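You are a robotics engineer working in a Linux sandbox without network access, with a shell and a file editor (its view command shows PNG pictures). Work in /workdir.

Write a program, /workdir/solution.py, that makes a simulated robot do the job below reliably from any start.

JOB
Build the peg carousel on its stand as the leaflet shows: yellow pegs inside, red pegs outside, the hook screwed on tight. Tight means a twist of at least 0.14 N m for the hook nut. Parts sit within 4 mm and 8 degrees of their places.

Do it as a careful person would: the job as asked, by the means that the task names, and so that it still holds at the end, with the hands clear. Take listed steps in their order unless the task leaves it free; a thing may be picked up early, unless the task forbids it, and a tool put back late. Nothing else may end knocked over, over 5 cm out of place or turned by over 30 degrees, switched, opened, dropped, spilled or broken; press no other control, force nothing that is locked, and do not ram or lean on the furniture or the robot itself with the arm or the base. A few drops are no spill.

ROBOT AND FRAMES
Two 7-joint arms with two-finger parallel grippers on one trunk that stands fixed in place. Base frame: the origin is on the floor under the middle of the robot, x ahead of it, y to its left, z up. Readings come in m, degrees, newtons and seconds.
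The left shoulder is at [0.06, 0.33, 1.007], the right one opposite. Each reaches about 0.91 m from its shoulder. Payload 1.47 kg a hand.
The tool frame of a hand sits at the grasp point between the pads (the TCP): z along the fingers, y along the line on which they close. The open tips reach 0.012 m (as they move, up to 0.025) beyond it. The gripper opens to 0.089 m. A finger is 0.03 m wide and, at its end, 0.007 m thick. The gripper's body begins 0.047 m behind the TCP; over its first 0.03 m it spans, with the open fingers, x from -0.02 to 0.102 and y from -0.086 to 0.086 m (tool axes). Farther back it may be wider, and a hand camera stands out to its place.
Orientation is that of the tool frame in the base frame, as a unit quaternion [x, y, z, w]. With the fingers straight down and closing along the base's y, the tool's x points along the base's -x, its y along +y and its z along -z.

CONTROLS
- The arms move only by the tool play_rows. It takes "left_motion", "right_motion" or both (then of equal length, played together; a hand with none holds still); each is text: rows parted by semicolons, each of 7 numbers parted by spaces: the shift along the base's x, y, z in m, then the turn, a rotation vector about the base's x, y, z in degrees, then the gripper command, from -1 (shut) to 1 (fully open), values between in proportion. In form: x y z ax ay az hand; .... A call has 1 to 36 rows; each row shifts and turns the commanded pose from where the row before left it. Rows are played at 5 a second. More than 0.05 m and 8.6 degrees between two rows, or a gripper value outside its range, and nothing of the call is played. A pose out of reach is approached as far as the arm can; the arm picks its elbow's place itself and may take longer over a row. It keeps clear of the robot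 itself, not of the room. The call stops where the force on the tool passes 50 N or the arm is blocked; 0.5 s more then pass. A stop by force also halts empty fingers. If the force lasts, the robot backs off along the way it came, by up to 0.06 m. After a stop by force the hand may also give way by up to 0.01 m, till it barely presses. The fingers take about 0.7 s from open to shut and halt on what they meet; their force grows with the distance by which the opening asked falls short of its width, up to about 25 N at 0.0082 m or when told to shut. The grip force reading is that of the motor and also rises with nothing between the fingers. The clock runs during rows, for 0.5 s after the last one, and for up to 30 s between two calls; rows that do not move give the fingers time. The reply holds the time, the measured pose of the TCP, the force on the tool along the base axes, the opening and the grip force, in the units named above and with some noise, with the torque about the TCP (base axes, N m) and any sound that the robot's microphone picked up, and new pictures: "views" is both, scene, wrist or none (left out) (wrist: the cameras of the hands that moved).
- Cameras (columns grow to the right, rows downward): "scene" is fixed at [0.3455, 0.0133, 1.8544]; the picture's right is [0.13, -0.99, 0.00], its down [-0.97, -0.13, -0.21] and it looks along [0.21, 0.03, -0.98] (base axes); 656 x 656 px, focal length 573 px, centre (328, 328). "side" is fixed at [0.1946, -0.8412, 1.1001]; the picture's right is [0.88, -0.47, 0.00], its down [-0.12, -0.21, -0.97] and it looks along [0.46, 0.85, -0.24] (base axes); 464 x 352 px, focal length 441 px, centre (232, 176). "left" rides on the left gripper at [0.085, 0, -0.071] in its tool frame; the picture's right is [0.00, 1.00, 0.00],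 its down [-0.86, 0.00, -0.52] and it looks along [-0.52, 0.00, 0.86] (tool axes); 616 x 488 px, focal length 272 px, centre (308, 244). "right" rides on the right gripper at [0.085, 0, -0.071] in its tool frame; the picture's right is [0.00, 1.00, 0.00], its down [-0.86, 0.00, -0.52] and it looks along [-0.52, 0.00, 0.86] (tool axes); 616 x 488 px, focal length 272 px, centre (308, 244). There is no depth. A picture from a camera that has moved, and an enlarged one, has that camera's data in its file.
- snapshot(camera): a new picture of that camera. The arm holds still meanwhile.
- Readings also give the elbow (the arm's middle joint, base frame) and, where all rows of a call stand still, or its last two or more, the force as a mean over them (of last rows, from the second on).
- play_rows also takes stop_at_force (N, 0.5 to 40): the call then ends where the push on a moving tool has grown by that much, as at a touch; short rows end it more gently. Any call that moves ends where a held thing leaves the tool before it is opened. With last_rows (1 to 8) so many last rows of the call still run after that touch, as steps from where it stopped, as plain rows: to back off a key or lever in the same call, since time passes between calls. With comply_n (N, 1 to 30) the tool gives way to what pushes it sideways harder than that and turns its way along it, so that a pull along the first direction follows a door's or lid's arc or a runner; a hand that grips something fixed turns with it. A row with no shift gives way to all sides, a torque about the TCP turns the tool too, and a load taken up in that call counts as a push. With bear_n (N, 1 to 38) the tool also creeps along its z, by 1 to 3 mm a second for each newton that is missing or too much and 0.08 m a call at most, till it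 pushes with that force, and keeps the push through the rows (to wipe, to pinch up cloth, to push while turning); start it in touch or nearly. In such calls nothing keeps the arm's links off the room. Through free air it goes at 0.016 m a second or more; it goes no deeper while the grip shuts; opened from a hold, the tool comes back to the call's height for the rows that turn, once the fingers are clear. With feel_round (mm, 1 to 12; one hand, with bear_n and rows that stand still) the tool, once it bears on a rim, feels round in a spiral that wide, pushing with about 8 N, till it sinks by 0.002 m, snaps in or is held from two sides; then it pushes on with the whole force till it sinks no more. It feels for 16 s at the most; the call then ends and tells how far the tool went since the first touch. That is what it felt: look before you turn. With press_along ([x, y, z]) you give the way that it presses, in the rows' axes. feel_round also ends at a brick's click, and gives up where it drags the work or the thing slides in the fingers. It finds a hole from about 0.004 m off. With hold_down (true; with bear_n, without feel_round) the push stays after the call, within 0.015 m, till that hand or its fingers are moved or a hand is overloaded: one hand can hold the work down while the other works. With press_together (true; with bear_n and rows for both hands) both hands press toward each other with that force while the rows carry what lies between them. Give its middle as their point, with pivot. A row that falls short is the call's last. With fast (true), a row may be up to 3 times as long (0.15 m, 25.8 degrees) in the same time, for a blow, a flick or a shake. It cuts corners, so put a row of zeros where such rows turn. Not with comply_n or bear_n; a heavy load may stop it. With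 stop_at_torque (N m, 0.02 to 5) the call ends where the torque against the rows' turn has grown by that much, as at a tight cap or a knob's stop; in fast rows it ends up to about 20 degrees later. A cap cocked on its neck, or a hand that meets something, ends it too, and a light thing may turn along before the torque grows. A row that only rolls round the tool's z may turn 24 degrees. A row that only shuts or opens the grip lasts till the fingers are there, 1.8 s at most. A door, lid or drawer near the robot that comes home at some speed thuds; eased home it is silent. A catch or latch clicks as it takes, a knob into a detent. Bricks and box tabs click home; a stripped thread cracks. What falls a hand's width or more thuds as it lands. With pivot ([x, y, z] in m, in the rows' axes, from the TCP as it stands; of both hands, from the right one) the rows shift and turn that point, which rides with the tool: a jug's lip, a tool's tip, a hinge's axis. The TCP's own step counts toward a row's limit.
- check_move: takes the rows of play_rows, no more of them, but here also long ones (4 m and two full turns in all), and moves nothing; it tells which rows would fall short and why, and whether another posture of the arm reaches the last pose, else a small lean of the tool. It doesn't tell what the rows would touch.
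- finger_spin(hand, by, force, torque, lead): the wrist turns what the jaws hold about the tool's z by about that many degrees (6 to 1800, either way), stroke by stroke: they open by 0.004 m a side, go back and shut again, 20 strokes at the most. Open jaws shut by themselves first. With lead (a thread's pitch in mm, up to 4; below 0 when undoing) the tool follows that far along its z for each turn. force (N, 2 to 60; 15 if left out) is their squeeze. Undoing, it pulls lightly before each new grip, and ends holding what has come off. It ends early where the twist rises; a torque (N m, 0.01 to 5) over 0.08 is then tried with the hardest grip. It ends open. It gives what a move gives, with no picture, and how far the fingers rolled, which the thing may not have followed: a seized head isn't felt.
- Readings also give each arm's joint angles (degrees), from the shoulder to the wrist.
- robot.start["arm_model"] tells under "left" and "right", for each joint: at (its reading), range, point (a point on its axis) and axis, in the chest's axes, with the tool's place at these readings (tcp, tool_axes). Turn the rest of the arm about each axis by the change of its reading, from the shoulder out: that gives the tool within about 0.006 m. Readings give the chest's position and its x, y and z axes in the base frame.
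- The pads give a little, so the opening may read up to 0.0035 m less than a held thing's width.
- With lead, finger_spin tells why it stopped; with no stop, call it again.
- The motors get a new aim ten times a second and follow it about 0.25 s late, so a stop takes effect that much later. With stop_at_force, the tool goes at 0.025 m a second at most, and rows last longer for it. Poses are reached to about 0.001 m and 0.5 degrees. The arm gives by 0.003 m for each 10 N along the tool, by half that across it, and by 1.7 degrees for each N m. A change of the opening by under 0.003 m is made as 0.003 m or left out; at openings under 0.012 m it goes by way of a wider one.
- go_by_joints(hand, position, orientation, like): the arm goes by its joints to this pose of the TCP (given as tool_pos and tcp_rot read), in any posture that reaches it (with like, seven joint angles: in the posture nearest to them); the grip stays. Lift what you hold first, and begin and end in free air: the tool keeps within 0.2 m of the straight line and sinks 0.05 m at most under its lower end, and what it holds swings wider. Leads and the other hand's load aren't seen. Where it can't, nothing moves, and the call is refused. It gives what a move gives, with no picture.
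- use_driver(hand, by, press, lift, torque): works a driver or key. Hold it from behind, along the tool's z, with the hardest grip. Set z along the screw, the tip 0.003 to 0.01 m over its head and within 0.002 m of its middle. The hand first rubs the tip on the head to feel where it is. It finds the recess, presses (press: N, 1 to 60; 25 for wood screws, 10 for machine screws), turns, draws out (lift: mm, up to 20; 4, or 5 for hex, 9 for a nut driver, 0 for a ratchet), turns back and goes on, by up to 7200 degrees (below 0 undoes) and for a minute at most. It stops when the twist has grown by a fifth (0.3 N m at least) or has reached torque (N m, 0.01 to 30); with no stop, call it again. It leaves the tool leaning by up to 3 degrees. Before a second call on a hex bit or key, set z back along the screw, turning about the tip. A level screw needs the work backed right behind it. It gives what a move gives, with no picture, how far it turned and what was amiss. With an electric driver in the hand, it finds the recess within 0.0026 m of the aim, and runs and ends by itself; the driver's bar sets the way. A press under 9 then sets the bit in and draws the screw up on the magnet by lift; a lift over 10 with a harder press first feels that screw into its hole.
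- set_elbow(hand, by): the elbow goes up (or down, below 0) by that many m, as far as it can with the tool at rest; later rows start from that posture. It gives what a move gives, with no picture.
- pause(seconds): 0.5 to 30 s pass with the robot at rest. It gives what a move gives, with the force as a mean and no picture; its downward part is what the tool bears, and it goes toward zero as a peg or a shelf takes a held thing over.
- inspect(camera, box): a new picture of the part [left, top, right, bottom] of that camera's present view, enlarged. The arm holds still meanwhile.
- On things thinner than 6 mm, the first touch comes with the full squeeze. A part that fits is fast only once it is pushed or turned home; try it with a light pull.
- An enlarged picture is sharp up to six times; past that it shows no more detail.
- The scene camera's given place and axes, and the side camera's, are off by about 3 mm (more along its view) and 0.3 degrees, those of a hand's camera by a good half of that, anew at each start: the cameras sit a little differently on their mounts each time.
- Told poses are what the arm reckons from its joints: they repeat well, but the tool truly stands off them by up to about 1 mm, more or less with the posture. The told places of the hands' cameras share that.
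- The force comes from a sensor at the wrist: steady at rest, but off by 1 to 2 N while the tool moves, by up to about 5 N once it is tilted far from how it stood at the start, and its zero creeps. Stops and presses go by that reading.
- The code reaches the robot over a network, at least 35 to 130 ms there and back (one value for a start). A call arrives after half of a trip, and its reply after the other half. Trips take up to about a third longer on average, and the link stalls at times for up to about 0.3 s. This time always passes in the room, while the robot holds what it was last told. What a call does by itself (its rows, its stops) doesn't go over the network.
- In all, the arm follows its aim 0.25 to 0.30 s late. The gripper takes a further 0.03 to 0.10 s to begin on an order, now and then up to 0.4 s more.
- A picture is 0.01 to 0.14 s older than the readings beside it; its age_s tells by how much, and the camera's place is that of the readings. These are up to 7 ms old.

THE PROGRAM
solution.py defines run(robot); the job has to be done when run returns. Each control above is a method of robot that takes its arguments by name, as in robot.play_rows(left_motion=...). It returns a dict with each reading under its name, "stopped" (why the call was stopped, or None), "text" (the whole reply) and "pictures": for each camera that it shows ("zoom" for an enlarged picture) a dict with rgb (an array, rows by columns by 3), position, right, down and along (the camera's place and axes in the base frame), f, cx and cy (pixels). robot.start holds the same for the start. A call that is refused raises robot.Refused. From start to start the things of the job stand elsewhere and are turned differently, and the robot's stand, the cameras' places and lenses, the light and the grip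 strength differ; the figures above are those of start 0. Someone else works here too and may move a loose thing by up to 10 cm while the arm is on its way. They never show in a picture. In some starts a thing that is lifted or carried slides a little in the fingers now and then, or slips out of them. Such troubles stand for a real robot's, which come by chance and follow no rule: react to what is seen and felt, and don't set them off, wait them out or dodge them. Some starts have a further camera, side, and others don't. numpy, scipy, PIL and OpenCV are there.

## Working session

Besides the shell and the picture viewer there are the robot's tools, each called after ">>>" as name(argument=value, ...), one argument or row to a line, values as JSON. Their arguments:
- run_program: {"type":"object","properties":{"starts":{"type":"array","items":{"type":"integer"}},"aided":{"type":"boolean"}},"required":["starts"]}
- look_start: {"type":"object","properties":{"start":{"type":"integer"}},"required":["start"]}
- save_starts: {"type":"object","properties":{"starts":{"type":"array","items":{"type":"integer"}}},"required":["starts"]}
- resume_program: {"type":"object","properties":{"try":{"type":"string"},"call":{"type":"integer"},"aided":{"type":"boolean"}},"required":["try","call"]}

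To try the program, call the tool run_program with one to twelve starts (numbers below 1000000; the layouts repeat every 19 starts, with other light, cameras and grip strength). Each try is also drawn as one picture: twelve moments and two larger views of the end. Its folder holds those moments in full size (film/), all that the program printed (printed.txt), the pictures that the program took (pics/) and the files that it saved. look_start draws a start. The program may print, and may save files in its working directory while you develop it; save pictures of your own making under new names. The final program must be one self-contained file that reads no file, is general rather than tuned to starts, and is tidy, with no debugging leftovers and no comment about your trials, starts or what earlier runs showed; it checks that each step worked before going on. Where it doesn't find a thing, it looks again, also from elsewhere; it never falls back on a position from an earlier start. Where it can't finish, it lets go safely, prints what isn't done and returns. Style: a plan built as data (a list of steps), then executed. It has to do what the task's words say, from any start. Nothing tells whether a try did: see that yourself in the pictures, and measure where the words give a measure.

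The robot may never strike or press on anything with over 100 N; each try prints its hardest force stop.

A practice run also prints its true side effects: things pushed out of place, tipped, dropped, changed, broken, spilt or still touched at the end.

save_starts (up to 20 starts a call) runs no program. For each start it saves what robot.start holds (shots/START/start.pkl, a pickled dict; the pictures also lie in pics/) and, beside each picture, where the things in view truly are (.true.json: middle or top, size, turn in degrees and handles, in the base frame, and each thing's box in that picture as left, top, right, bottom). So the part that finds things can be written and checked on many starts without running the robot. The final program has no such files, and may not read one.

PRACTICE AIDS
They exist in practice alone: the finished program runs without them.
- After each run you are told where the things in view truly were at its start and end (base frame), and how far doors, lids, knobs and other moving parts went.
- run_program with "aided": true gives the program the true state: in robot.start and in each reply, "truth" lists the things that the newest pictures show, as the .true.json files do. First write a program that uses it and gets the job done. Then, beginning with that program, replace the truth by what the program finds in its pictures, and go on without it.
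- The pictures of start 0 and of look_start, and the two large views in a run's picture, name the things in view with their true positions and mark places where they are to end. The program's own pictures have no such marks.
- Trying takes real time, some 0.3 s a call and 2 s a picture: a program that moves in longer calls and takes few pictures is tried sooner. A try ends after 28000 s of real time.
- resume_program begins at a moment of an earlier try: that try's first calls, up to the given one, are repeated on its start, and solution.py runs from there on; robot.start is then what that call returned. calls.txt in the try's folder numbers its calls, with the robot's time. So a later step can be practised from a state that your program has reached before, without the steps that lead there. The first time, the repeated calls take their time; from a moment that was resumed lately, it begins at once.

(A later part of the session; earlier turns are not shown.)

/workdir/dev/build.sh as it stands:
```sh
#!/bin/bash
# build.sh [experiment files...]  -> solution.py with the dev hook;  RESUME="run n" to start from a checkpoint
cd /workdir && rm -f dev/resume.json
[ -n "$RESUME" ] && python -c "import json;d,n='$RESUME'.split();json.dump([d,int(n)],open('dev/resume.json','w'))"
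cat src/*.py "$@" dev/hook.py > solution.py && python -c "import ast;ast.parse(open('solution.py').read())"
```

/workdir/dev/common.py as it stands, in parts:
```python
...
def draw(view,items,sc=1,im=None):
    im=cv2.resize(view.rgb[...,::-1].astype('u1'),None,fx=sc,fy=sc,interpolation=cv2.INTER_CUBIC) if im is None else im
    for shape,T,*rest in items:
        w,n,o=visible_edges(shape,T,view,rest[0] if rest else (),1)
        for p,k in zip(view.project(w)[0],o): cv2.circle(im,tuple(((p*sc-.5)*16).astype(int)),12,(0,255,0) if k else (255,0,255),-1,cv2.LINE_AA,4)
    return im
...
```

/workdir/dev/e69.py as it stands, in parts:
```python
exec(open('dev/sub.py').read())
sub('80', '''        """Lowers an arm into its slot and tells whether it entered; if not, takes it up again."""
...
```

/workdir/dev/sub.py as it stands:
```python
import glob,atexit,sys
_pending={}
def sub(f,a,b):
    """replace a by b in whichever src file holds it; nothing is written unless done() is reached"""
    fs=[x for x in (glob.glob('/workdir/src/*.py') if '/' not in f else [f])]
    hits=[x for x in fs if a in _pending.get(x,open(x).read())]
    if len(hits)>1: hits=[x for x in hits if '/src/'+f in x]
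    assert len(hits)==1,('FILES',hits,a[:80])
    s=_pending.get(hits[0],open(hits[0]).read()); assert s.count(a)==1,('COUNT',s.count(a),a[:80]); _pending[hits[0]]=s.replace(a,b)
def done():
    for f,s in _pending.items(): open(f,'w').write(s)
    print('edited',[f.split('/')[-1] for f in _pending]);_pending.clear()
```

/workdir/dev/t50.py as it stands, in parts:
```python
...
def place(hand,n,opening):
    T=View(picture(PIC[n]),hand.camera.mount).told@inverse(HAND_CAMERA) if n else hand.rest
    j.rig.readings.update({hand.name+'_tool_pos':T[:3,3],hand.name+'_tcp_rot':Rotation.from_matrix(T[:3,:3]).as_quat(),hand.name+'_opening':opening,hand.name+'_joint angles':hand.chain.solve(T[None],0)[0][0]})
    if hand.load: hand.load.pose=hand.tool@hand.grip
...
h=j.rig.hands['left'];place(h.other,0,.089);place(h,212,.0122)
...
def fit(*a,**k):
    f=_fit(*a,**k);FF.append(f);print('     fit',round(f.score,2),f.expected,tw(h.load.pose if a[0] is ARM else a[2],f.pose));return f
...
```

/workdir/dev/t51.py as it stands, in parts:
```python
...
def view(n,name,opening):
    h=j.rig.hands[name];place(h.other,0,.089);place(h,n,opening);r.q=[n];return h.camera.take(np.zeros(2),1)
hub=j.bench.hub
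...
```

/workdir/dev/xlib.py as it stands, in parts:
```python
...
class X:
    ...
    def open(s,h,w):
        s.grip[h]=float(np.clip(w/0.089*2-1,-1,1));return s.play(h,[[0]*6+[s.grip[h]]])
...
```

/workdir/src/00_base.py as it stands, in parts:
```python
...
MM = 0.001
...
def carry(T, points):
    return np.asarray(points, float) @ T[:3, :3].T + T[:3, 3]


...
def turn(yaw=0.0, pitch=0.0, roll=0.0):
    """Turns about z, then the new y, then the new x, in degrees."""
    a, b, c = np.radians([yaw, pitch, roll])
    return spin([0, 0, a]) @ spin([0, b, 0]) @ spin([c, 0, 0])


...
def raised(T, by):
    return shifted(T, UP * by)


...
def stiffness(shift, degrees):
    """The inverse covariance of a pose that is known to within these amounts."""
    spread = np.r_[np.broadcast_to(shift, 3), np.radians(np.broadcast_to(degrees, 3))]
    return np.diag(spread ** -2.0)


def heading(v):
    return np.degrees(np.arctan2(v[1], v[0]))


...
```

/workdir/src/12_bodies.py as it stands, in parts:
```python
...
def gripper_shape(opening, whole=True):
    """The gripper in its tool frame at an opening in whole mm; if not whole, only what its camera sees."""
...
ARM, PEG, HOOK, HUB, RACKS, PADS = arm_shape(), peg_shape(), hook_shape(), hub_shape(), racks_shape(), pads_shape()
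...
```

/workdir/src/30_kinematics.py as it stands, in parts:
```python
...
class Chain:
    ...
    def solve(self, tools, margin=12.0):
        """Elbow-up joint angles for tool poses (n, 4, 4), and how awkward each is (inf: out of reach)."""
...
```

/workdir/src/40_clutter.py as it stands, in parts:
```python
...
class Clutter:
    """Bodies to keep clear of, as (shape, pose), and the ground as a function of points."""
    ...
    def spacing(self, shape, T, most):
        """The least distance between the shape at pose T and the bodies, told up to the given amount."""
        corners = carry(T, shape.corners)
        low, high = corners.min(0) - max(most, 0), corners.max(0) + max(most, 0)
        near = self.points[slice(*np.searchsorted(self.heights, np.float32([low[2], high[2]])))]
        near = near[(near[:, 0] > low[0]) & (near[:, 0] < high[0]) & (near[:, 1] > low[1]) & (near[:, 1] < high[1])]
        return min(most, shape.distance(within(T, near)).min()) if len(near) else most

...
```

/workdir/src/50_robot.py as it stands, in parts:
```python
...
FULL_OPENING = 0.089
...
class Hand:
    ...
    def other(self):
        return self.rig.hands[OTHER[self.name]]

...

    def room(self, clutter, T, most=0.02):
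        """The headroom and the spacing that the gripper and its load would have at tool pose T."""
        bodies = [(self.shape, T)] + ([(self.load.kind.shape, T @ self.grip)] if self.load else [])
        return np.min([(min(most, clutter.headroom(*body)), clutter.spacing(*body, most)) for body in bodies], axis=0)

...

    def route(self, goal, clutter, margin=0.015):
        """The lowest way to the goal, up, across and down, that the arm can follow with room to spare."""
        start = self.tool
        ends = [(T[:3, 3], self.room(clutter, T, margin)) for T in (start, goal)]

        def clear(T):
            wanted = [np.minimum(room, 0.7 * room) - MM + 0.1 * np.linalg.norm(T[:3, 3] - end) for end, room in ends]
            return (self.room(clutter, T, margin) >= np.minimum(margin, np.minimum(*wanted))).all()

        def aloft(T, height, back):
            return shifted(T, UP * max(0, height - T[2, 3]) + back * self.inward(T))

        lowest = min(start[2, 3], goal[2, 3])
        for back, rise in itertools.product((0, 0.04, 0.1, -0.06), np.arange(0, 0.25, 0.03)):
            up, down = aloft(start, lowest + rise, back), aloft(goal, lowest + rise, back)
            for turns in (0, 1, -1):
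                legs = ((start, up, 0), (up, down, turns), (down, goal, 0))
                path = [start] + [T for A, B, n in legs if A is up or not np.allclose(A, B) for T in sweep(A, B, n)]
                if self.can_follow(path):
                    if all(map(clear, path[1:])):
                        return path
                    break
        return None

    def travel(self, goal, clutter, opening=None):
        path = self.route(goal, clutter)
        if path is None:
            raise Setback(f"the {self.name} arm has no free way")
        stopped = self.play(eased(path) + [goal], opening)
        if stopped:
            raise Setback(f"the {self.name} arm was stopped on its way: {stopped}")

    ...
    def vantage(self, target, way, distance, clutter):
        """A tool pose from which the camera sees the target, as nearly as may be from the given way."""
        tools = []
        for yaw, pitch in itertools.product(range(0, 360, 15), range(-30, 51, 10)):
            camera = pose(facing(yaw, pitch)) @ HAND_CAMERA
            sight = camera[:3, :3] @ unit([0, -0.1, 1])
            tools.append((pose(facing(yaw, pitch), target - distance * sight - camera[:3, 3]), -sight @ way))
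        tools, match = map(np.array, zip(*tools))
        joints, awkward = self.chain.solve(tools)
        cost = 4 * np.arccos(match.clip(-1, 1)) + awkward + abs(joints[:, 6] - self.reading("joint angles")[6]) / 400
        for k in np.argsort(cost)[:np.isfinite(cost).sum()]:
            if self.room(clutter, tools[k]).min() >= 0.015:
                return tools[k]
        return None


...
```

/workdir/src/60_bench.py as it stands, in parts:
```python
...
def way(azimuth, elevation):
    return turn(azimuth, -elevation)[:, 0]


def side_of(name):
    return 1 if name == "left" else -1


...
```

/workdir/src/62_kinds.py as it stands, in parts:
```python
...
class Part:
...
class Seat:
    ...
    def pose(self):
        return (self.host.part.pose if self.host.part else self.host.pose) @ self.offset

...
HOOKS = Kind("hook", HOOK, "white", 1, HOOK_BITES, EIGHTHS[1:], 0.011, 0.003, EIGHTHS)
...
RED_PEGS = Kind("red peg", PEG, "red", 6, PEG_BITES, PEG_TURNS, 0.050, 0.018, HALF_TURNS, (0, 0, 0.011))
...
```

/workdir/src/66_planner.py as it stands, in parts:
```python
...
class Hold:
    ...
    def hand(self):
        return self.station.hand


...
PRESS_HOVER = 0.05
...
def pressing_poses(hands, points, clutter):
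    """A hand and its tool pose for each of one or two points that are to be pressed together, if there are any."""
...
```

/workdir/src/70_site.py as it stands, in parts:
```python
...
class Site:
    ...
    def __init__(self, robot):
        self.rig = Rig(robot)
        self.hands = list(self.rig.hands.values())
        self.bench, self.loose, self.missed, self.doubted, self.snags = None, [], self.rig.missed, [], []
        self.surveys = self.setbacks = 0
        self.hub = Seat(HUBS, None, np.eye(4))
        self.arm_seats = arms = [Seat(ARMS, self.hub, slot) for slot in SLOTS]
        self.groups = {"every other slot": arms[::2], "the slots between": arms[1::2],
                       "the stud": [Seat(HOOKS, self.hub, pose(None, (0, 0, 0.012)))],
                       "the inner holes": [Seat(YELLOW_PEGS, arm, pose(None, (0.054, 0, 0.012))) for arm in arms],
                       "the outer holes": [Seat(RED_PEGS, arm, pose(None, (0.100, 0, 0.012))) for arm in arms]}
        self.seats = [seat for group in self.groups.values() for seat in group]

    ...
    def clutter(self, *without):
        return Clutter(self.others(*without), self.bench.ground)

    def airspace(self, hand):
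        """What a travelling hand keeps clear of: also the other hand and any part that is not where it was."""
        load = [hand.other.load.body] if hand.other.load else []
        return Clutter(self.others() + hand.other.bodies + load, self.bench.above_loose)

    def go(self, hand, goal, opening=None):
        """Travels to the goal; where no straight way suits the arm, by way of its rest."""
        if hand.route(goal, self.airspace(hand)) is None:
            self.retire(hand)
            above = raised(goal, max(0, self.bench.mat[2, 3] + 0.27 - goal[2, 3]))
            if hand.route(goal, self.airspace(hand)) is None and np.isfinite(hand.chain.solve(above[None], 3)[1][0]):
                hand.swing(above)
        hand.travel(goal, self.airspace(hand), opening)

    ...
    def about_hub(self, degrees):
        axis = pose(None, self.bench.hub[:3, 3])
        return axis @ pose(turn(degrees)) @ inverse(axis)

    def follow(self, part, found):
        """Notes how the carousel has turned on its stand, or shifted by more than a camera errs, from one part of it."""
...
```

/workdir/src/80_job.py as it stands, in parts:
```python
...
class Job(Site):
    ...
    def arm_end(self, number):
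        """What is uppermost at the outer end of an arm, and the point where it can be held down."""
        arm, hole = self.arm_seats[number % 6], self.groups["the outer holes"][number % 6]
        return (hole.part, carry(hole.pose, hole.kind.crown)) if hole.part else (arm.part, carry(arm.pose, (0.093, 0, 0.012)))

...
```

View /workdir/dev/m1.png

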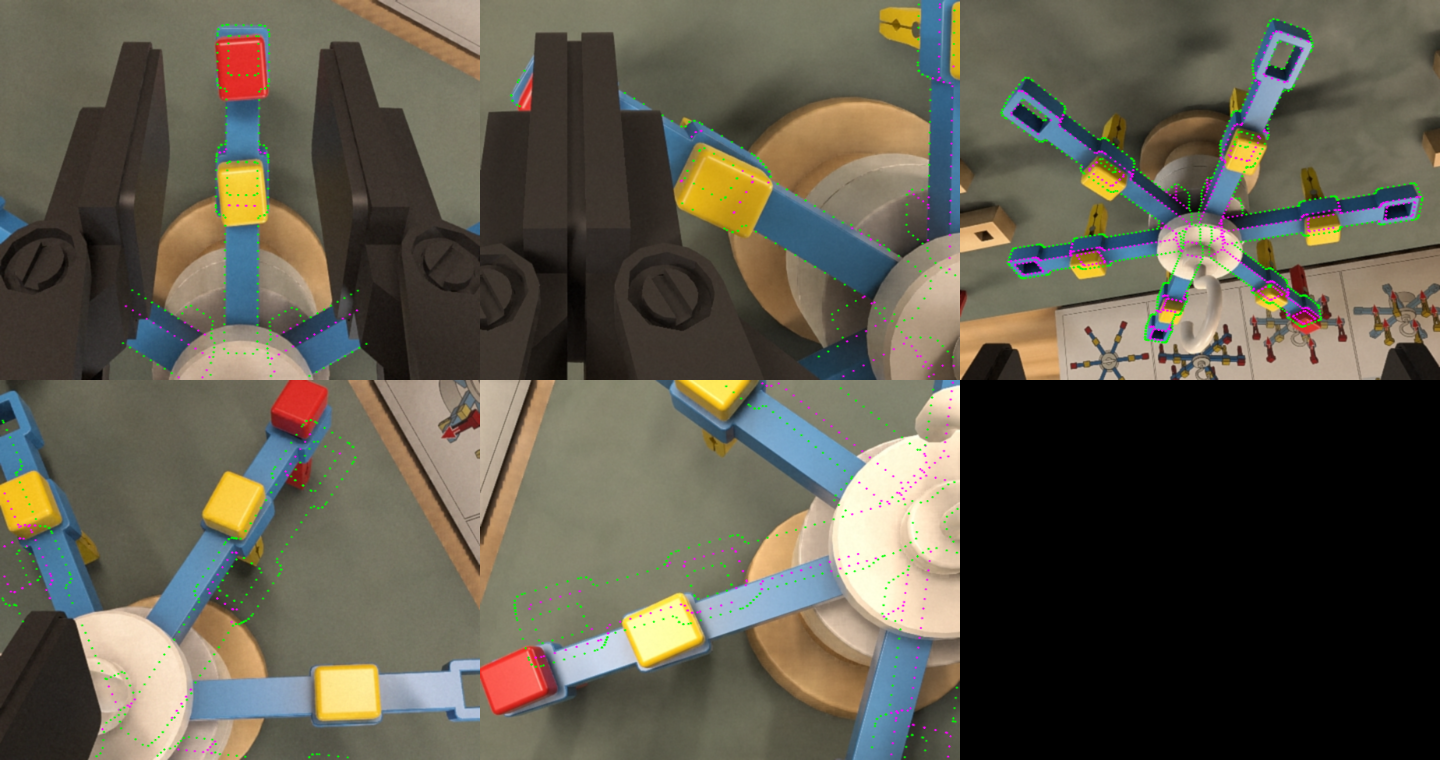

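```bash
cd /workdir && sed -n 420,452p src/80_job.py; grep -n "def hook_shape" -A14 src/10_shapes.py; grep -n "def above_loose" -B12 -A8 src/60_bench.py; cat src/40_clutter.py | head -70; cat > dev/t52.py <<'E'
exec(open('/workdir/dev/t51.py').read().split("if __name__")[0])
for n,name in ((678,'right'),(680,'right'),(683,'left')):
    v=view(n,name,.089);h=j.rig.hands[name];T=h.tool
    print(n,'tcp',np.round((T[:3,3]-hub[:3,3])*1e3),'z',np.round(T[:3,2],2),'y',np.round(T[:3,1],2))
    for s in (1,-1): print('   tip',np.round((carry(T,np.array((0,s*.048,.012)))-hub[:3,3])*1e3))
    for yaw in range(0,360,30):
        H=hub@pose(turn(yaw),(0,0,.012))
        print('     hook heading %.0f room %.1f'%(heading(H[:,0]),1e3*Clutter([(HOOK,H)],None).spacing(h.shape,T,.05)),end='')
    print()
v=view(674,'left',.089)
fs=[fit(HOOK,HOOKS.colour,hub@pose(turn(y),(0,0,.012)),[v],[],(7,5,4,3,2,1,0,0),stiffness(2*MM,(1,1,15))) for y in range(0,360,20)]
b=max(fs,key=lambda f:f.merit);print('hook',b.score,heading(b.pose[:,0]),(b.pose-hub)[:3,3])
cv2.imwrite('dev/m1.png',draw(v,[(HOOK,b.pose)]))
E
python dev/t52.py
```

```text
        self.go(hand, hand.drawn_in(raised(at(ring_roll(-ROLL)), 0.03)), RING_PLAY * MM)
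        self.check(hand, seat)
        hook.pose = pose(turn(heading(hook.pose[:, 0])), hook.pose[:3, 3])
        roll = ring_roll(-ROLL - 10)
        self.go(hand, hand.drawn_in(raised(at(roll), 0.03)), RING_PLAY * MM)
        hand.move(at(roll), step=0.012, stop_at_force=8)
        for _ in range(20):
            zero = hand.reading("torque")[2]
            hand.play([], 0.0)
            if not 5 * MM < hand.reading("opening") < 11 * MM:
                hand.release(RING_PLAY)
                hand.withdraw(UP)
                raise Setback("the fingers have missed the hook's ring")
            tight = self.stroke(hand, at, roll, zero)
            turned = (base - heading(hand.tool[:, 0]) - roll + 20) % 360 - 20
            log("   stroke", round(roll), round(turned), hand.reading("contact_force"), hand.reading("torque"))
            hook.pose = raised(hook.pose, -PITCH * turned / 360) @ pose(turn(-turned))
            hand.release(RING_PLAY)
            if tight:
                break
            roll += turned - 180
            hand.play([at(angle) for angle in np.linspace(roll + 180, roll, 10)] + [at(roll)])
        hand.withdraw(UP)
        if self.check(hand, seat) > 4 * MM or not tight:
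            raise Setback("the hook does not come down tight")
        seat.home = True

    def stroke(self, hand, at, roll, zero):
        """Turns the gripped hook from this roll of the wrist as far as it goes; tells whether it came tight."""
        first, last = roll, STROKE_END

        def threaded(angle):
            return raised(at(angle), -PITCH * (angle - first) / 360)
132:def hook_shape(disc=(27.0, 12.0), boss=(11.0, 22.0), wire=4.0, stem=35.0, ring=(0.0, 57.0, 19.0), span=(-60.0, 190.5), bevel=1.2):
133-    """Origin under the disc's middle; z along the stem, x toward the ring's closed side."""
134-    arc = circle(ring[2], 12, *span) + ring[:2]
135-    path = np.vstack([(0, boss[1] - 1), (0, stem), arc])
136-    steps = np.diff(path, axis=0)
137-    steps /= np.linalg.norm(steps, axis=1, keepdims=True)
138-    ways = np.vstack([steps[:1], steps[1:] + steps[:-1], steps[-1:]])
139-    hoops = [[(x - u * way[1], v, z + u * way[0]) for u, v in circle(wire, 12)[:-1]]
140-             for (x, z), way in zip(path, map(unit, ways))]
141-    return Shape([lathe([(disc[0] - bevel, 0), (disc[0], bevel), (disc[0], disc[1] - bevel), (disc[0] - bevel, disc[1])]),
142-                  lathe([(boss[0], disc[1] - 1), (boss[0], boss[1] - 1), (boss[0] - 1, boss[1])], 16),
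143-                  *[a + b for a, b in zip(hoops, hoops[1:])]], 2.0)
144-
145-
146-def hub_shape(radius=34.0, at=22.0, slot=(6.4, 4.9), boss=(8.0, 12.0), stud=(4.0, 23.0), deep=69.0):
29-        on_mat = (abs(within(self.mat, points)[:, :2]) < MAT_HALF + MM).all(1)
30-        return self.mat[2, 3] - MAT_THICK * ~on_mat
31-
32-    def by_leaflet(self, points):
33-        """Which points are at the leaflet or behind it."""
34-        x, y, z = np.moveaxis(within(self.mat, points), -1, 0)
35-        return (x > 0.172 + 0.45 * z) & (abs(y) < 0.215)
36-
37-    def over_table(self, points):
38-        x, y, _ = np.moveaxis(within(self.mat, points), -1, 0)
39-        return (x > TABLE[0, 0]) & (x < TABLE[-1, 0]) & (abs(y) < TABLE[-1, 1])
40-
41:    def above_loose(self, points):
42-        """The top of the layer in which loose parts may stand."""
43-        return self.ground(points) + LOOSE_LAYER
44-
45-    def clutter(self, bodies=()):
46-        return Clutter(self.bodies + list(bodies), self.ground)
47-
48-
49-def pad_mark(view):


# ---------------------------------------------------------------- keeping clear

class Clutter:
    """Bodies to keep clear of, as (shape, pose), and the ground as a function of points."""

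    def __init__(self, bodies, ground):
        self.bodies, self.ground = list(bodies), ground
        points = np.vstack([carry(T, shape.cloud) for shape, T in bodies] or [np.zeros((0, 3))])
        self.points = points[np.argsort(points[:, 2])].astype(np.float32)
        self.heights = self.points[:, 2].copy()

    def plus(self, *bodies):
        return Clutter(self.bodies + list(bodies), self.ground)

    @cached_property
    def berths(self):
        """The heads of the upright pegs, which topple at the lightest touch, with some room over them."""
        return Clutter([(BERTH, T) for shape, T in self.bodies if shape is PEG and lean(T[:3, 2]) < 10], None)

    def headroom(self, shape, T):
        """How far the shape at pose T is above the ground."""
        corners = carry(T, shape.corners)
        return (corners[:, 2] - self.ground(corners)).min()

    def spacing(self, shape, T, most):
        """The least distance between the shape at pose T and the bodies, told up to the given amount."""
        corners = carry(T, shape.corners)
        low, high = corners.min(0) - max(most, 0), corners.max(0) + max(most, 0)
        near = self.points[slice(*np.searchsorted(self.heights, np.float32([low[2], high[2]])))]
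        near = near[(near[:, 0] > low[0]) & (near[:, 0] < high[0]) & (near[:, 1] > low[1]) & (near[:, 1] < high[1])]
        return min(most, shape.distance(within(T, near)).min()) if len(near) else most

    def hidden(self, eye, points):
        """Which points the bodies hide from the eye."""
        return np.min([shape.first_hit(within(T, eye), within(T, points)) for shape, T in self.bodies], axis=0) < 1

    def gap(self, shape, T, most=0.02):
        return self.spacing(shape, T, min(most, self.headroom(shape, T)))


def sweep(A, B, turns=0, step=0.02, degrees=4.0):
    """Tool poses on the straight way from A to B, rolling by so many extra turns about the tool's z."""
    across = np.cross(A[:3, 2], B[:3, 2])
    swing = units(across) * np.arctan2(np.linalg.norm(across), A[:3, 2] @ B[:3, 2])
    rest = (spin(swing) @ A[:3, :3]).T @ B[:3, :3]
    roll = heading(rest[:, 0]) + 360 * turns
    shift = B[:3, 3] - A[:3, 3]
    count = 1 + int(max(np.linalg.norm(shift) / step, np.hypot(roll, np.degrees(np.linalg.norm(swing))) / degrees))
    return [pose(spin(swing * s) @ A[:3, :3] @ turn(roll * s), A[:3, 3] + shift * s) for s in np.arange(1, count + 1) / count]


def eased(path):
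    """Rows along a finely sampled path: two samples a row, but slower at both ends."""
    last = len(path) - 1
    count = int(np.ceil(last / 2)) + 2
    speeds = np.minimum(1, np.minimum(np.arange(count) + 0.7, np.arange(count)[::-1] + 0.35) / 2)
    places = np.cumsum(speeds) / speeds.sum() * last
    while np.diff(places, prepend=0).max() > 2.1:
        speeds = np.insert(speeds, len(speeds) // 2, speeds.max())
        places = np.cumsum(speeds) / speeds.sum() * last
    index = np.minimum(places.astype(int), last - 1)
    return [blend(path[k], path[k + 1], at - k) for k, at in zip(index, places)]
[ 0.6803 -0.1103  0.8182] [-0.0199 -0.0003 -0.069 ]
678 tcp [ 67. -14.  74.] z [ 0.38  0.67 -0.64] y [ 0.87 -0.5  -0.  ]
   tip [113. -30.  66.]
   tip [29. 17. 66.]
     hook heading 30 room -5.1     hook heading 60 room -0.4     hook heading 90 room -3.5     hook heading 120 room -5.2     hook heading 150 room -5.5     hook heading -180 room -5.6     hook heading -150 room -5.2     hook heading -120 room -0.5     hook heading -90 room -3.9     hook heading -60 room -5.0     hook heading -30 room -5.0     hook heading 0 room -5.9
680 tcp [80. 10. 98.] z [ 0.25  0.43 -0.87] y [ 0.87 -0.5   0.  ]
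   tip [125.  -9.  88.]
   tip [42. 40. 87.]
     hook heading 30 room 21.1     hook heading 60 room 19.1     hook heading 90 room 21.1     hook heading 120 room 25.6     hook heading 150 room 28.0     hook heading -180 room 25.6     hook heading -150 room 21.0     hook heading -120 room 18.8     hook heading -90 room 21.0     hook heading -60 room 25.6     hook heading -30 room 28.0     hook heading 0 room 25.6
683 tcp [ 87. 137.  74.] z [ 0.2  -0.74 -0.64] y [-0.97 -0.26  0.  ]
   tip [ 43. 116.  66.]
   tip [136. 141.  66.]
     hook heading 30 room 50.0     hook heading 60 room 50.0     hook heading 90 room 50.0     hook heading 120 room 50.0     hook heading 150 room 50.0     hook heading -180 room 50.0     hook heading -150 room 50.0     hook heading -120 room 50.0     hook heading -90 room 50.0     hook heading -60 room 50.0     hook heading -30 room 50.0     hook heading 0 room 50.0
hook 0.9254658385093167 -39.65022684329578 [-0.0003 -0.0008  0.014 ]
```

```bash
cd /workdir && cat > dev/e70.py <<'E'
exec(open('dev/sub.py').read())
sub('50', '''    def room(self, clutter, T, most=0.02):
        """The headroom and the spacing that the gripper and its load would have at tool pose T."""
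        bodies = [(self.shape, T)] + ''', '''    def room(self, clutter, T, most=0.02, opening=None):
        """The headroom and the spacing that the gripper, as it is or at this opening, and its load would have at tool pose T."""
        shape = self.shape if opening is None else gripper_shape(int(round(opening / MM)))
        bodies = [(shape, T)] + ''')
sub('50', '''    def route(self, goal, clutter, margin=0.015):
        """The lowest way to the goal, up, across and down, that the arm can follow with room to spare."""
        start = self.tool
        ends = [(T[:3, 3], self.room(clutter, T, margin)) for T in (start, goal)]

        def clear(T):
            wanted = [np.minimum(room, 0.7 * room) - MM + 0.1 * np.linalg.norm(T[:3, 3] - end) for end, room in ends]
            return (self.room(clutter, T, margin) >= np.minimum(margin, np.minimum(*wanted))).all()
''', '''    def route(self, goal, clutter, opening=None, margin=0.015):
        """The lowest way to the goal, up, across and down, that the arm can follow with room to spare.

        Its later half also has room for the fingers at their new opening.
        """
        start = self.tool
        ends = {wide: [(T[:3, 3], self.room(clutter, T, margin, wide)) for T in (start, goal)] for wide in {None, opening}}

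        def clear(T, wide=None):
            wanted = [np.minimum(room, 0.7 * room) - MM + 0.1 * np.linalg.norm(T[:3, 3] - end) for end, room in ends[wide]]
            return (self.room(clutter, T, margin, wide) >= np.minimum(margin, np.minimum(*wanted))).all()
''')
sub('50', '''                    if all(map(clear, path[1:])):''', '''                    if all(map(clear, path[1:])) and (opening is None or all(clear(T, opening) for T in path[len(path) // 2:])):''')
sub('50', '''        path = self.route(goal, clutter)
''', '''        path = self.route(goal, clutter, opening)
''')
sub('50', '''        """A tool pose from which the camera sees the target, as nearly as may be from the given way."""''',
 '''        """A tool pose with room for the open fingers from which the camera sees the target, as nearly as may be from the given way."""''')
sub('50', '''            if self.room(clutter, tools[k]).min() >= 0.015:''', '''            if self.room(clutter, tools[k], opening=FULL_OPENING).min() >= 0.015 and self.room(clutter, tools[k]).min() >= 0.015:''')
sub('70', '''        if hand.route(goal, self.airspace(hand)) is None:
            self.retire''', '''        if hand.route(goal, self.airspace(hand), opening) is None:
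            self.retire''')
sub('70', '''            if hand.route(goal, self.airspace(hand)) is None and np''', '''            if hand.route(goal, self.airspace(hand), opening) is None and np''')
done()
E
python dev/e70.py; grep -n "route(\|\.room(\|vantage(" src/*.py; dev/build.sh >/dev/null
cat > dev/t53.py <<'E'
exec(open('/workdir/dev/t51.py').read().split("if __name__")[0])
import time
j.follow(j.hub.part,j.about_hub(-2)@j.hub.part.pose)
for s in j.seats:
    if s.kind is not RED_PEGS: s.part=Part(s.kind,s.pose)
hk=j.groups['the stud'][0].part;hk.pose=pose(turn(-40),hk.pose[:3,3])
def at(h,T,o):
    j.rig.readings.update({h.name+'_tool_pos':T[:3,3],h.name+'_tcp_rot':Rotation.from_matrix(T[:3,:3]).as_quat(),h.name+'_opening':o,h.name+'_joint angles':h.chain.solve(T[None],0)[0][0]})
L,Rr=j.rig.hands['left'],j.rig.hands['right']
place(Rr,678,0.);print('678 shut',Rr.room(j.airspace(Rr),Rr.tool),'open',Rr.room(j.airspace(Rr),Rr.tool,opening=FULL_OPENING))
t=time.time();bad=0;n=0
holes=j.groups['the outer holes']+j.groups['the inner holes']
for seat in holes:
    for h in j.hands: at(h,h.rest,0.)
    near=L if seat.pose[1,3]>0 else Rr;mid=Part(seat.kind,seat.pose).middle
    for h,az in ((near,130),(near,60),(near.other,150)):
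        g=h.vantage(mid,way(side_of(h.name)*az,55),.2,j.airspace(h));n+=1
        if g is None: print('no vantage',az);continue
        a,b=h.route(g,j.airspace(h)),h.route(g,j.airspace(h),FULL_OPENING)
        if (a is None)!=(b is None) or a and len(a)!=len(b): print('watch',az,a and len(a),b and len(b))
print(n,time.time()-t);t=time.time()
for seat in holes:
    for h in j.hands: at(h,h.rest,.089)
    had=seat.part;seat.part=had or Part(seat.kind,seat.pose)
    parts,points=zip((seat.part,carry(seat.pose,seat.kind.crown)),j.arm_end(j.arm_seats.index(seat.host)+3))
    tools=pressing_poses(j.hands,points,j.clutter(*parts));out=[]
    for k,(h,T) in enumerate(tools.items()):
        g=raised(T,PRESS_HOVER/(1+k));at(h,h.rest,.03);a,b=h.route(g,j.airspace(h)),h.route(g,j.airspace(h),0.);out.append((a and len(a),b and len(b)));at(h,g,0.)
    for h in tools:
        at(h.other,h.other.rest,0.);at(h,raised(tools[h],PRESS_HOVER/(1+list(tools).index(h))),0.)
        g=h.vantage(hub[:3,3],way(side_of(h.name)*150,45),.3,j.airspace(h));a,b=h.route(g,j.airspace(h)),h.route(g,j.airspace(h),FULL_OPENING);out.append((a and len(a),b and len(b)))
    print(out,flush=True);seat.part=had
print(time.time()-t)
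E
timeout 150 python dev/t53.py
```

```text
edited ['50_robot.py', '70_site.py']
src/50_robot.py:169:    def route(self, goal, clutter, opening=None, margin=0.015):
src/50_robot.py:175:        ends = {wide: [(T[:3, 3], self.room(clutter, T, margin, wide)) for T in (start, goal)] for wide in {None, opening}}
src/50_robot.py:179:            return (self.room(clutter, T, margin, wide) >= np.minimum(margin, np.minimum(*wanted))).all()
src/50_robot.py:197:        path = self.route(goal, clutter, opening)
src/50_robot.py:218:    def vantage(self, target, way, distance, clutter):
src/50_robot.py:229:            if self.room(clutter, tools[k], opening=FULL_OPENING).min() >= 0.015 and self.room(clutter, tools[k]).min() >= 0.015:
src/70_site.py:45:        if hand.route(goal, self.airspace(hand), opening) is None:
src/70_site.py:48:            if hand.route(goal, self.airspace(hand), opening) is None and np.isfinite(hand.chain.solve(above[None], 3)[1][0]):
src/70_site.py:56:        if self.bench and hand.route(hand.rest, self.airspace(hand)):
src/70_site.py:67:        goal = hand.vantage(target, way(side_of(hand.name) * azimuth, elevation), distance, self.airspace(hand))
src/80_job.py:189:        goal = other.vantage(part.middle, unit(side + 0.7 * UP), 0.24, self.airspace(other))
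src/80_job.py:233:            if not fits[-1].sure and hand.reaches([above, *path]).all() and all(hand.room(clutter, T).min() > 6 * MM for T in path):
[ 0.6803 -0.1103  0.8182] [-0.0199 -0.0003 -0.069 ]
678 shut [0.02   0.0163] open [ 0.02   -0.0042]
watch 60 33 35
no vantage 150
watch 60 28 30
no vantage 150
36 3.302412748336792
[(38, 38), (24, 24), (43, 43), (39, 39)]
[(33, 33), (25, 25), (39, 39), (51, 51)]
[(35, 35), (31, 31), (19, 19), (50, 50)]
[(23, 23), (38, 38), (51, 51), (42, 42)]
[(24, 24), (33, 33), (51, 51), (39, 39)]
[(30, 30), (33, 33), (47, 47), (70, 70)]
[(38, 38), (24, 24), (39, 39), (36, 36)]
[(35, 35), (25, 25), (39, 39), (43, 43)]
[(34, 34), (31, 31), (74, 74), (50, 50)]
[(25, 25), (38, 38), (36, 36), (42, 42)]
[(26, 26), (33, 33), (43, 43), (39, 39)]
[(30, 30), (33, 33), (52, 52), (74, 74)]
29.586882829666138
```

```bash
cd /workdir && python - <<'E'
import glob,os,time,collections
R=collections.defaultdict(list)
for d in sorted(glob.glob('runs/0[3-5]*')):
    fs=glob.glob(d+'/pics/*.png')+glob.glob(d+'/*.*')
    if not fs: continue
    ts=[os.path.getmtime(f) for f in fs];R[d[5:8]].append((d[14:],min(ts),max(ts),len(glob.glob(d+'/pics/*.png'))))
for k,v in R.items():
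    if len(v)>=6:
        t0=min(a for _,a,_,_ in v);print(k,time.strftime('%H:%M',time.gmtime(t0)),[(n,round((a-t0)/60),round((b-t0)/60),c) for n,a,b,c in v])
E
df -h /workdir | tail -1
```

```text
035 00:00 [('10', 0, 29980045, 0), ('11', 0, 29980045, 0), ('12', 0, 29980045, 0), ('13', 0, 29980046, 0), ('15', 0, 29980046, 0), ('18', 0, 29980045, 0), ('8', 0, 29980045, 0), ('9', 0, 29980054, 0)]
038 00:00 [('27', 0, 29980244, 0), ('28', 0, 29980244, 0), ('29', 0, 29980247, 0), ('30', 0, 29980245, 0), ('31', 0, 29980245, 0), ('32', 0, 29980244, 0), ('34', 0, 29980245, 0), ('37', 0, 29980224, 0)]
039 00:00 [('19', 0, 29980327, 0), ('21', 0, 29980329, 0), ('22', 0, 29980332, 0), ('23', 0, 29980328, 0), ('24', 0, 29980324, 0), ('25', 0, 29980329, 0), ('33', 0, 29980329, 0), ('37', 0, 29980326, 0)]
040 00:00 [('100', 0, 29980468, 0), ('101', 0, 29980458, 0), ('102', 0, 29980464, 0), ('103', 0, 29980455, 0), ('104', 0, 29980454, 0), ('105', 0, 29980456, 0), ('106', 0, 29980456, 0), ('107', 0, 29980458, 0), ('108', 0, 29980455, 0), ('109', 0, 29980461, 0), ('110', 0, 29980456, 0), ('22', 0, 29980407, 0)]
041 00:00 [('112', 0, 29980533, 0), ('113', 0, 29980535, 0), ('114', 0, 29980530, 0), ('115', 0, 29980532, 0), ('116', 0, 29980538, 0), ('117', 0, 29980530, 0), ('118', 0, 29980534, 0), ('22', 0, 29980532, 0)]
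042 00:00 [('119', 0, 29980581, 0), ('120', 0, 29980585, 0), ('121', 0, 29980591, 0), ('122', 0, 29980580, 0), ('123', 0, 29980580, 0), ('124', 0, 29980550, 0), ('125', 0, 29980580, 0), ('126', 0, 29980583, 0)]
045 00:00 [('124', 0, 29980756, 0), ('127', 0, 29980753, 0), ('128', 0, 29980755, 0), ('129', 0, 29980753, 0), ('130', 0, 29980755, 0), ('131', 0, 29980756, 0), ('132', 0, 29980753, 0), ('133', 0, 29980739, 0)]
046 00:00 [('133', 0, 29980837, 0), ('134', 0, 29980837, 0), ('135', 0, 29980843, 0), ('136', 0, 29980836, 0), ('137', 0, 29980840, 0), ('138', 0, 29980840, 0), ('139', 0, 29980838, 0), ('140', 0, 29980842, 0)]
047 00:00 [('141', 0, 29980891, 0), ('142', 0, 29980887, 0), ('143', 0, 29980889, 0), ('144', 0, 29980886, 0), ('145', 0, 29980887, 0), ('146', 0, 29980887, 0), ('147', 0, 29980890, 0), ('148', 0, 29980889, 0)]
049 00:00 [('149', 0, 29981013, 0), ('150', 0, 29980997, 0), ('151', 0, 29980997, 0), ('152', 0, 29980992, 0), ('153', 0, 29980996, 0), ('154', 0, 29980999, 0), ('155', 0, 29980996, 0), ('156', 0, 29980999, 0)]
050 00:00 [('157', 0, 29981062, 0), ('158', 0, 29981061, 0), ('159', 0, 29981071, 0), ('160', 0, 29981060, 0), ('161', 0, 29981067, 0), ('162', 0, 29981059, 0), ('168', 0, 29981062, 0), ('174', 0, 29981058, 0)]
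051 00:00 [('163', 0, 29981112, 0), ('164', 0, 29981111, 0), ('165', 0, 29981104, 0), ('166', 0, 29981113, 0), ('167', 0, 29981113, 0), ('169', 0, 29981114, 0), ('170', 0, 29981115, 0), ('171', 0, 29981111, 0)]
055 00:00 [('172', 0, 29982153, 276), ('173', 0, 29982159, 292), ('175', 0, 29982214, 1777), ('176', 0, 29982149, 235), ('177', 0, 29982112, 226), ('178', 0, 29982164, 307)]
057 00:00 [('179', 0, 29982355, 255), ('180', 0, 29982348, 240), ('181', 0, 29982353, 269), ('182', 0, 29982349, 238), ('183', 0, 29982350, 237), ('184', 0, 29982348, 208), ('185', 0, 29982361, 278), ('196', 0, 29982330, 165)]
059 00:00 [('186', 0, 29982478, 202), ('187', 0, 29982483, 229), ('188', 0, 29982490, 343), ('189', 0, 29982485, 237), ('190', 0, 29982478, 230), ('191', 0, 29982480, 250), ('192', 0, 29982495, 299), ('193', 0, 29982483, 279)]
/dev/vda        252G  8.8G   73G  11% /
```

```bash
cd /workdir && python - <<'E'
exec(open('dev/sub.py').read())
sub('50', '''            if self.room(clutter, tools[k], opening=FULL_OPENING).min() >= 0.015 and self.room(clutter, tools[k]).min() >= 0.015:''',
 '''            if all(self.room(clutter, tools[k], opening=wide).min() >= 0.015 for wide in (FULL_OPENING, None)):''')
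done()
E
python dev/final.py; python -m py_compile solution.py && python -c "import solution; print(len(solution.PLAN))"; diff bak/final_059.py solution.py; grep -nE "log\(|shot\(|_FITS|open\(|truth" solution.py | head; cp solution.py bak/final_060.py; cp -r src bak/src_060
python - <<'E'
import glob,os,collections
R=collections.defaultdict(list)
for d in sorted(glob.glob('/workdir/runs/0[4-5]*')):
    ts=[t for f in glob.glob(d+'/**',recursive=True) if (t:=os.path.getmtime(f))>1e6]
    if ts: R[os.path.basename(d)[:3]].append((min(ts),max(ts)))
for k,v in R.items():
    t0=min(a for a,_ in v);print(k,len(v),sorted(round((b-t0)/60) for _,b in v))
E
```

```text
edited ['50_robot.py']
2759 lines; longest 140
9
882,884c882,885
<     def room(self, clutter, T, most=0.02):
<         """The headroom and the spacing that the gripper and its load would have at tool pose T."""
<         bodies = [(self.shape, T)] + ([(self.load.kind.shape, T @ self.grip)] if self.load else [])
---
>     def room(self, clutter, T, most=0.02, opening=None):
>         """The headroom and the spacing that the gripper, as it is or at this opening, and its load would have at tool pose T."""
>         shape = self.shape if opening is None else gripper_shape(int(round(opening / MM)))
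>         bodies = [(shape, T)] + ([(self.load.kind.shape, T @ self.grip)] if self.load else [])
964,965c965,969
<     def route(self, goal, clutter, margin=0.015):
<         """The lowest way to the goal, up, across and down, that the arm can follow with room to spare."""
---
>     def route(self, goal, clutter, opening=None, margin=0.015):
>         """The lowest way to the goal, up, across and down, that the arm can follow with room to spare.
> 
>         Its later half also has room for the fingers at their new opening.
>         """
967c971
<         ends = [(T[:3, 3], self.room(clutter, T, margin)) for T in (start, goal)]
---
>         ends = {wide: [(T[:3, 3], self.room(clutter, T, margin, wide)) for T in (start, goal)] for wide in {None, opening}}
969,971c973,975
<         def clear(T):
<             wanted = [np.minimum(room, 0.7 * room) - MM + 0.1 * np.linalg.norm(T[:3, 3] - end) for end, room in ends]
<             return (self.room(clutter, T, margin) >= np.minimum(margin, np.minimum(*wanted))).all()
---
>         def clear(T, wide=None):
>             wanted = [np.minimum(room, 0.7 * room) - MM + 0.1 * np.linalg.norm(T[:3, 3] - end) for end, room in ends[wide]]
>             return (self.room(clutter, T, margin, wide) >= np.minimum(margin, np.minimum(*wanted))).all()
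983c987
<                     if all(map(clear, path[1:])):
---
>                     if all(map(clear, path[1:])) and (opening is None or all(clear(T, opening) for T in path[len(path) // 2:])):
989c993
<         path = self.route(goal, clutter)
---
>         path = self.route(goal, clutter, opening)
1011c1015
<         """A tool pose from which the camera sees the target, as nearly as may be from the given way."""
---
>         """A tool pose with room for the open fingers from which the camera sees the target, as nearly as may be from the given way."""
1021c1025
<             if self.room(clutter, tools[k]).min() >= 0.015:
---
>             if all(self.room(clutter, tools[k], opening=wide).min() >= 0.015 for wide in (FULL_OPENING, None)):
1830c1834
<         if hand.route(goal, self.airspace(hand)) is None:
---
>         if hand.route(goal, self.airspace(hand), opening) is None:
1833c1837
<             if hand.route(goal, self.airspace(hand)) is None and np.isfinite(hand.chain.solve(above[None], 3)[1][0]):
---
>             if hand.route(goal, self.airspace(hand), opening) is None and np.isfinite(hand.chain.solve(above[None], 3)[1][0]):
444:            red, green, blue = np.moveaxis(np.log(self.rgb / self.mount.grey + 0.075), -1, 0)
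040 12 [1669, 1669, 1669, 1669, 1669, 1669, 1669, 1669, 1669, 1669, 1669, 1669]
041 8 [1588, 1588, 1588, 1588, 1588, 1588, 1588, 1588]
042 8 [1532, 1532, 1532, 1532, 1532, 1532, 1532, 1532]
043 1 [1480]
044 1 [1421]
045 8 [1360, 1360, 1360, 1360, 1360, 1360, 1360, 1360]
046 8 [1278, 1278, 1278, 1278, 1278, 1278, 1278, 1278]
047 8 [1224, 1224, 1224, 1224, 1224, 1224, 1224, 1224]
048 1 [1157]
049 8 [1121, 1121, 1121, 1121, 1121, 1121, 1121, 1121]
050 8 [1052, 1052, 1052, 1052, 1052, 1052, 1052, 1052]
051 8 [1001, 1001, 1001, 1001, 1001, 1001, 1001, 1001]
052 2 [925, 925]
053 4 [892, 892, 892, 892]
054 2 [724, 724]
055 6 [15, 53, 57, 63, 69, 119]
056 1 [63]
057 8 [40, 58, 58, 60, 61, 63, 65, 71]
058 4 [22, 22, 22, 24]
059 8 [58, 58, 60, 63, 63, 64, 70, 76]
```

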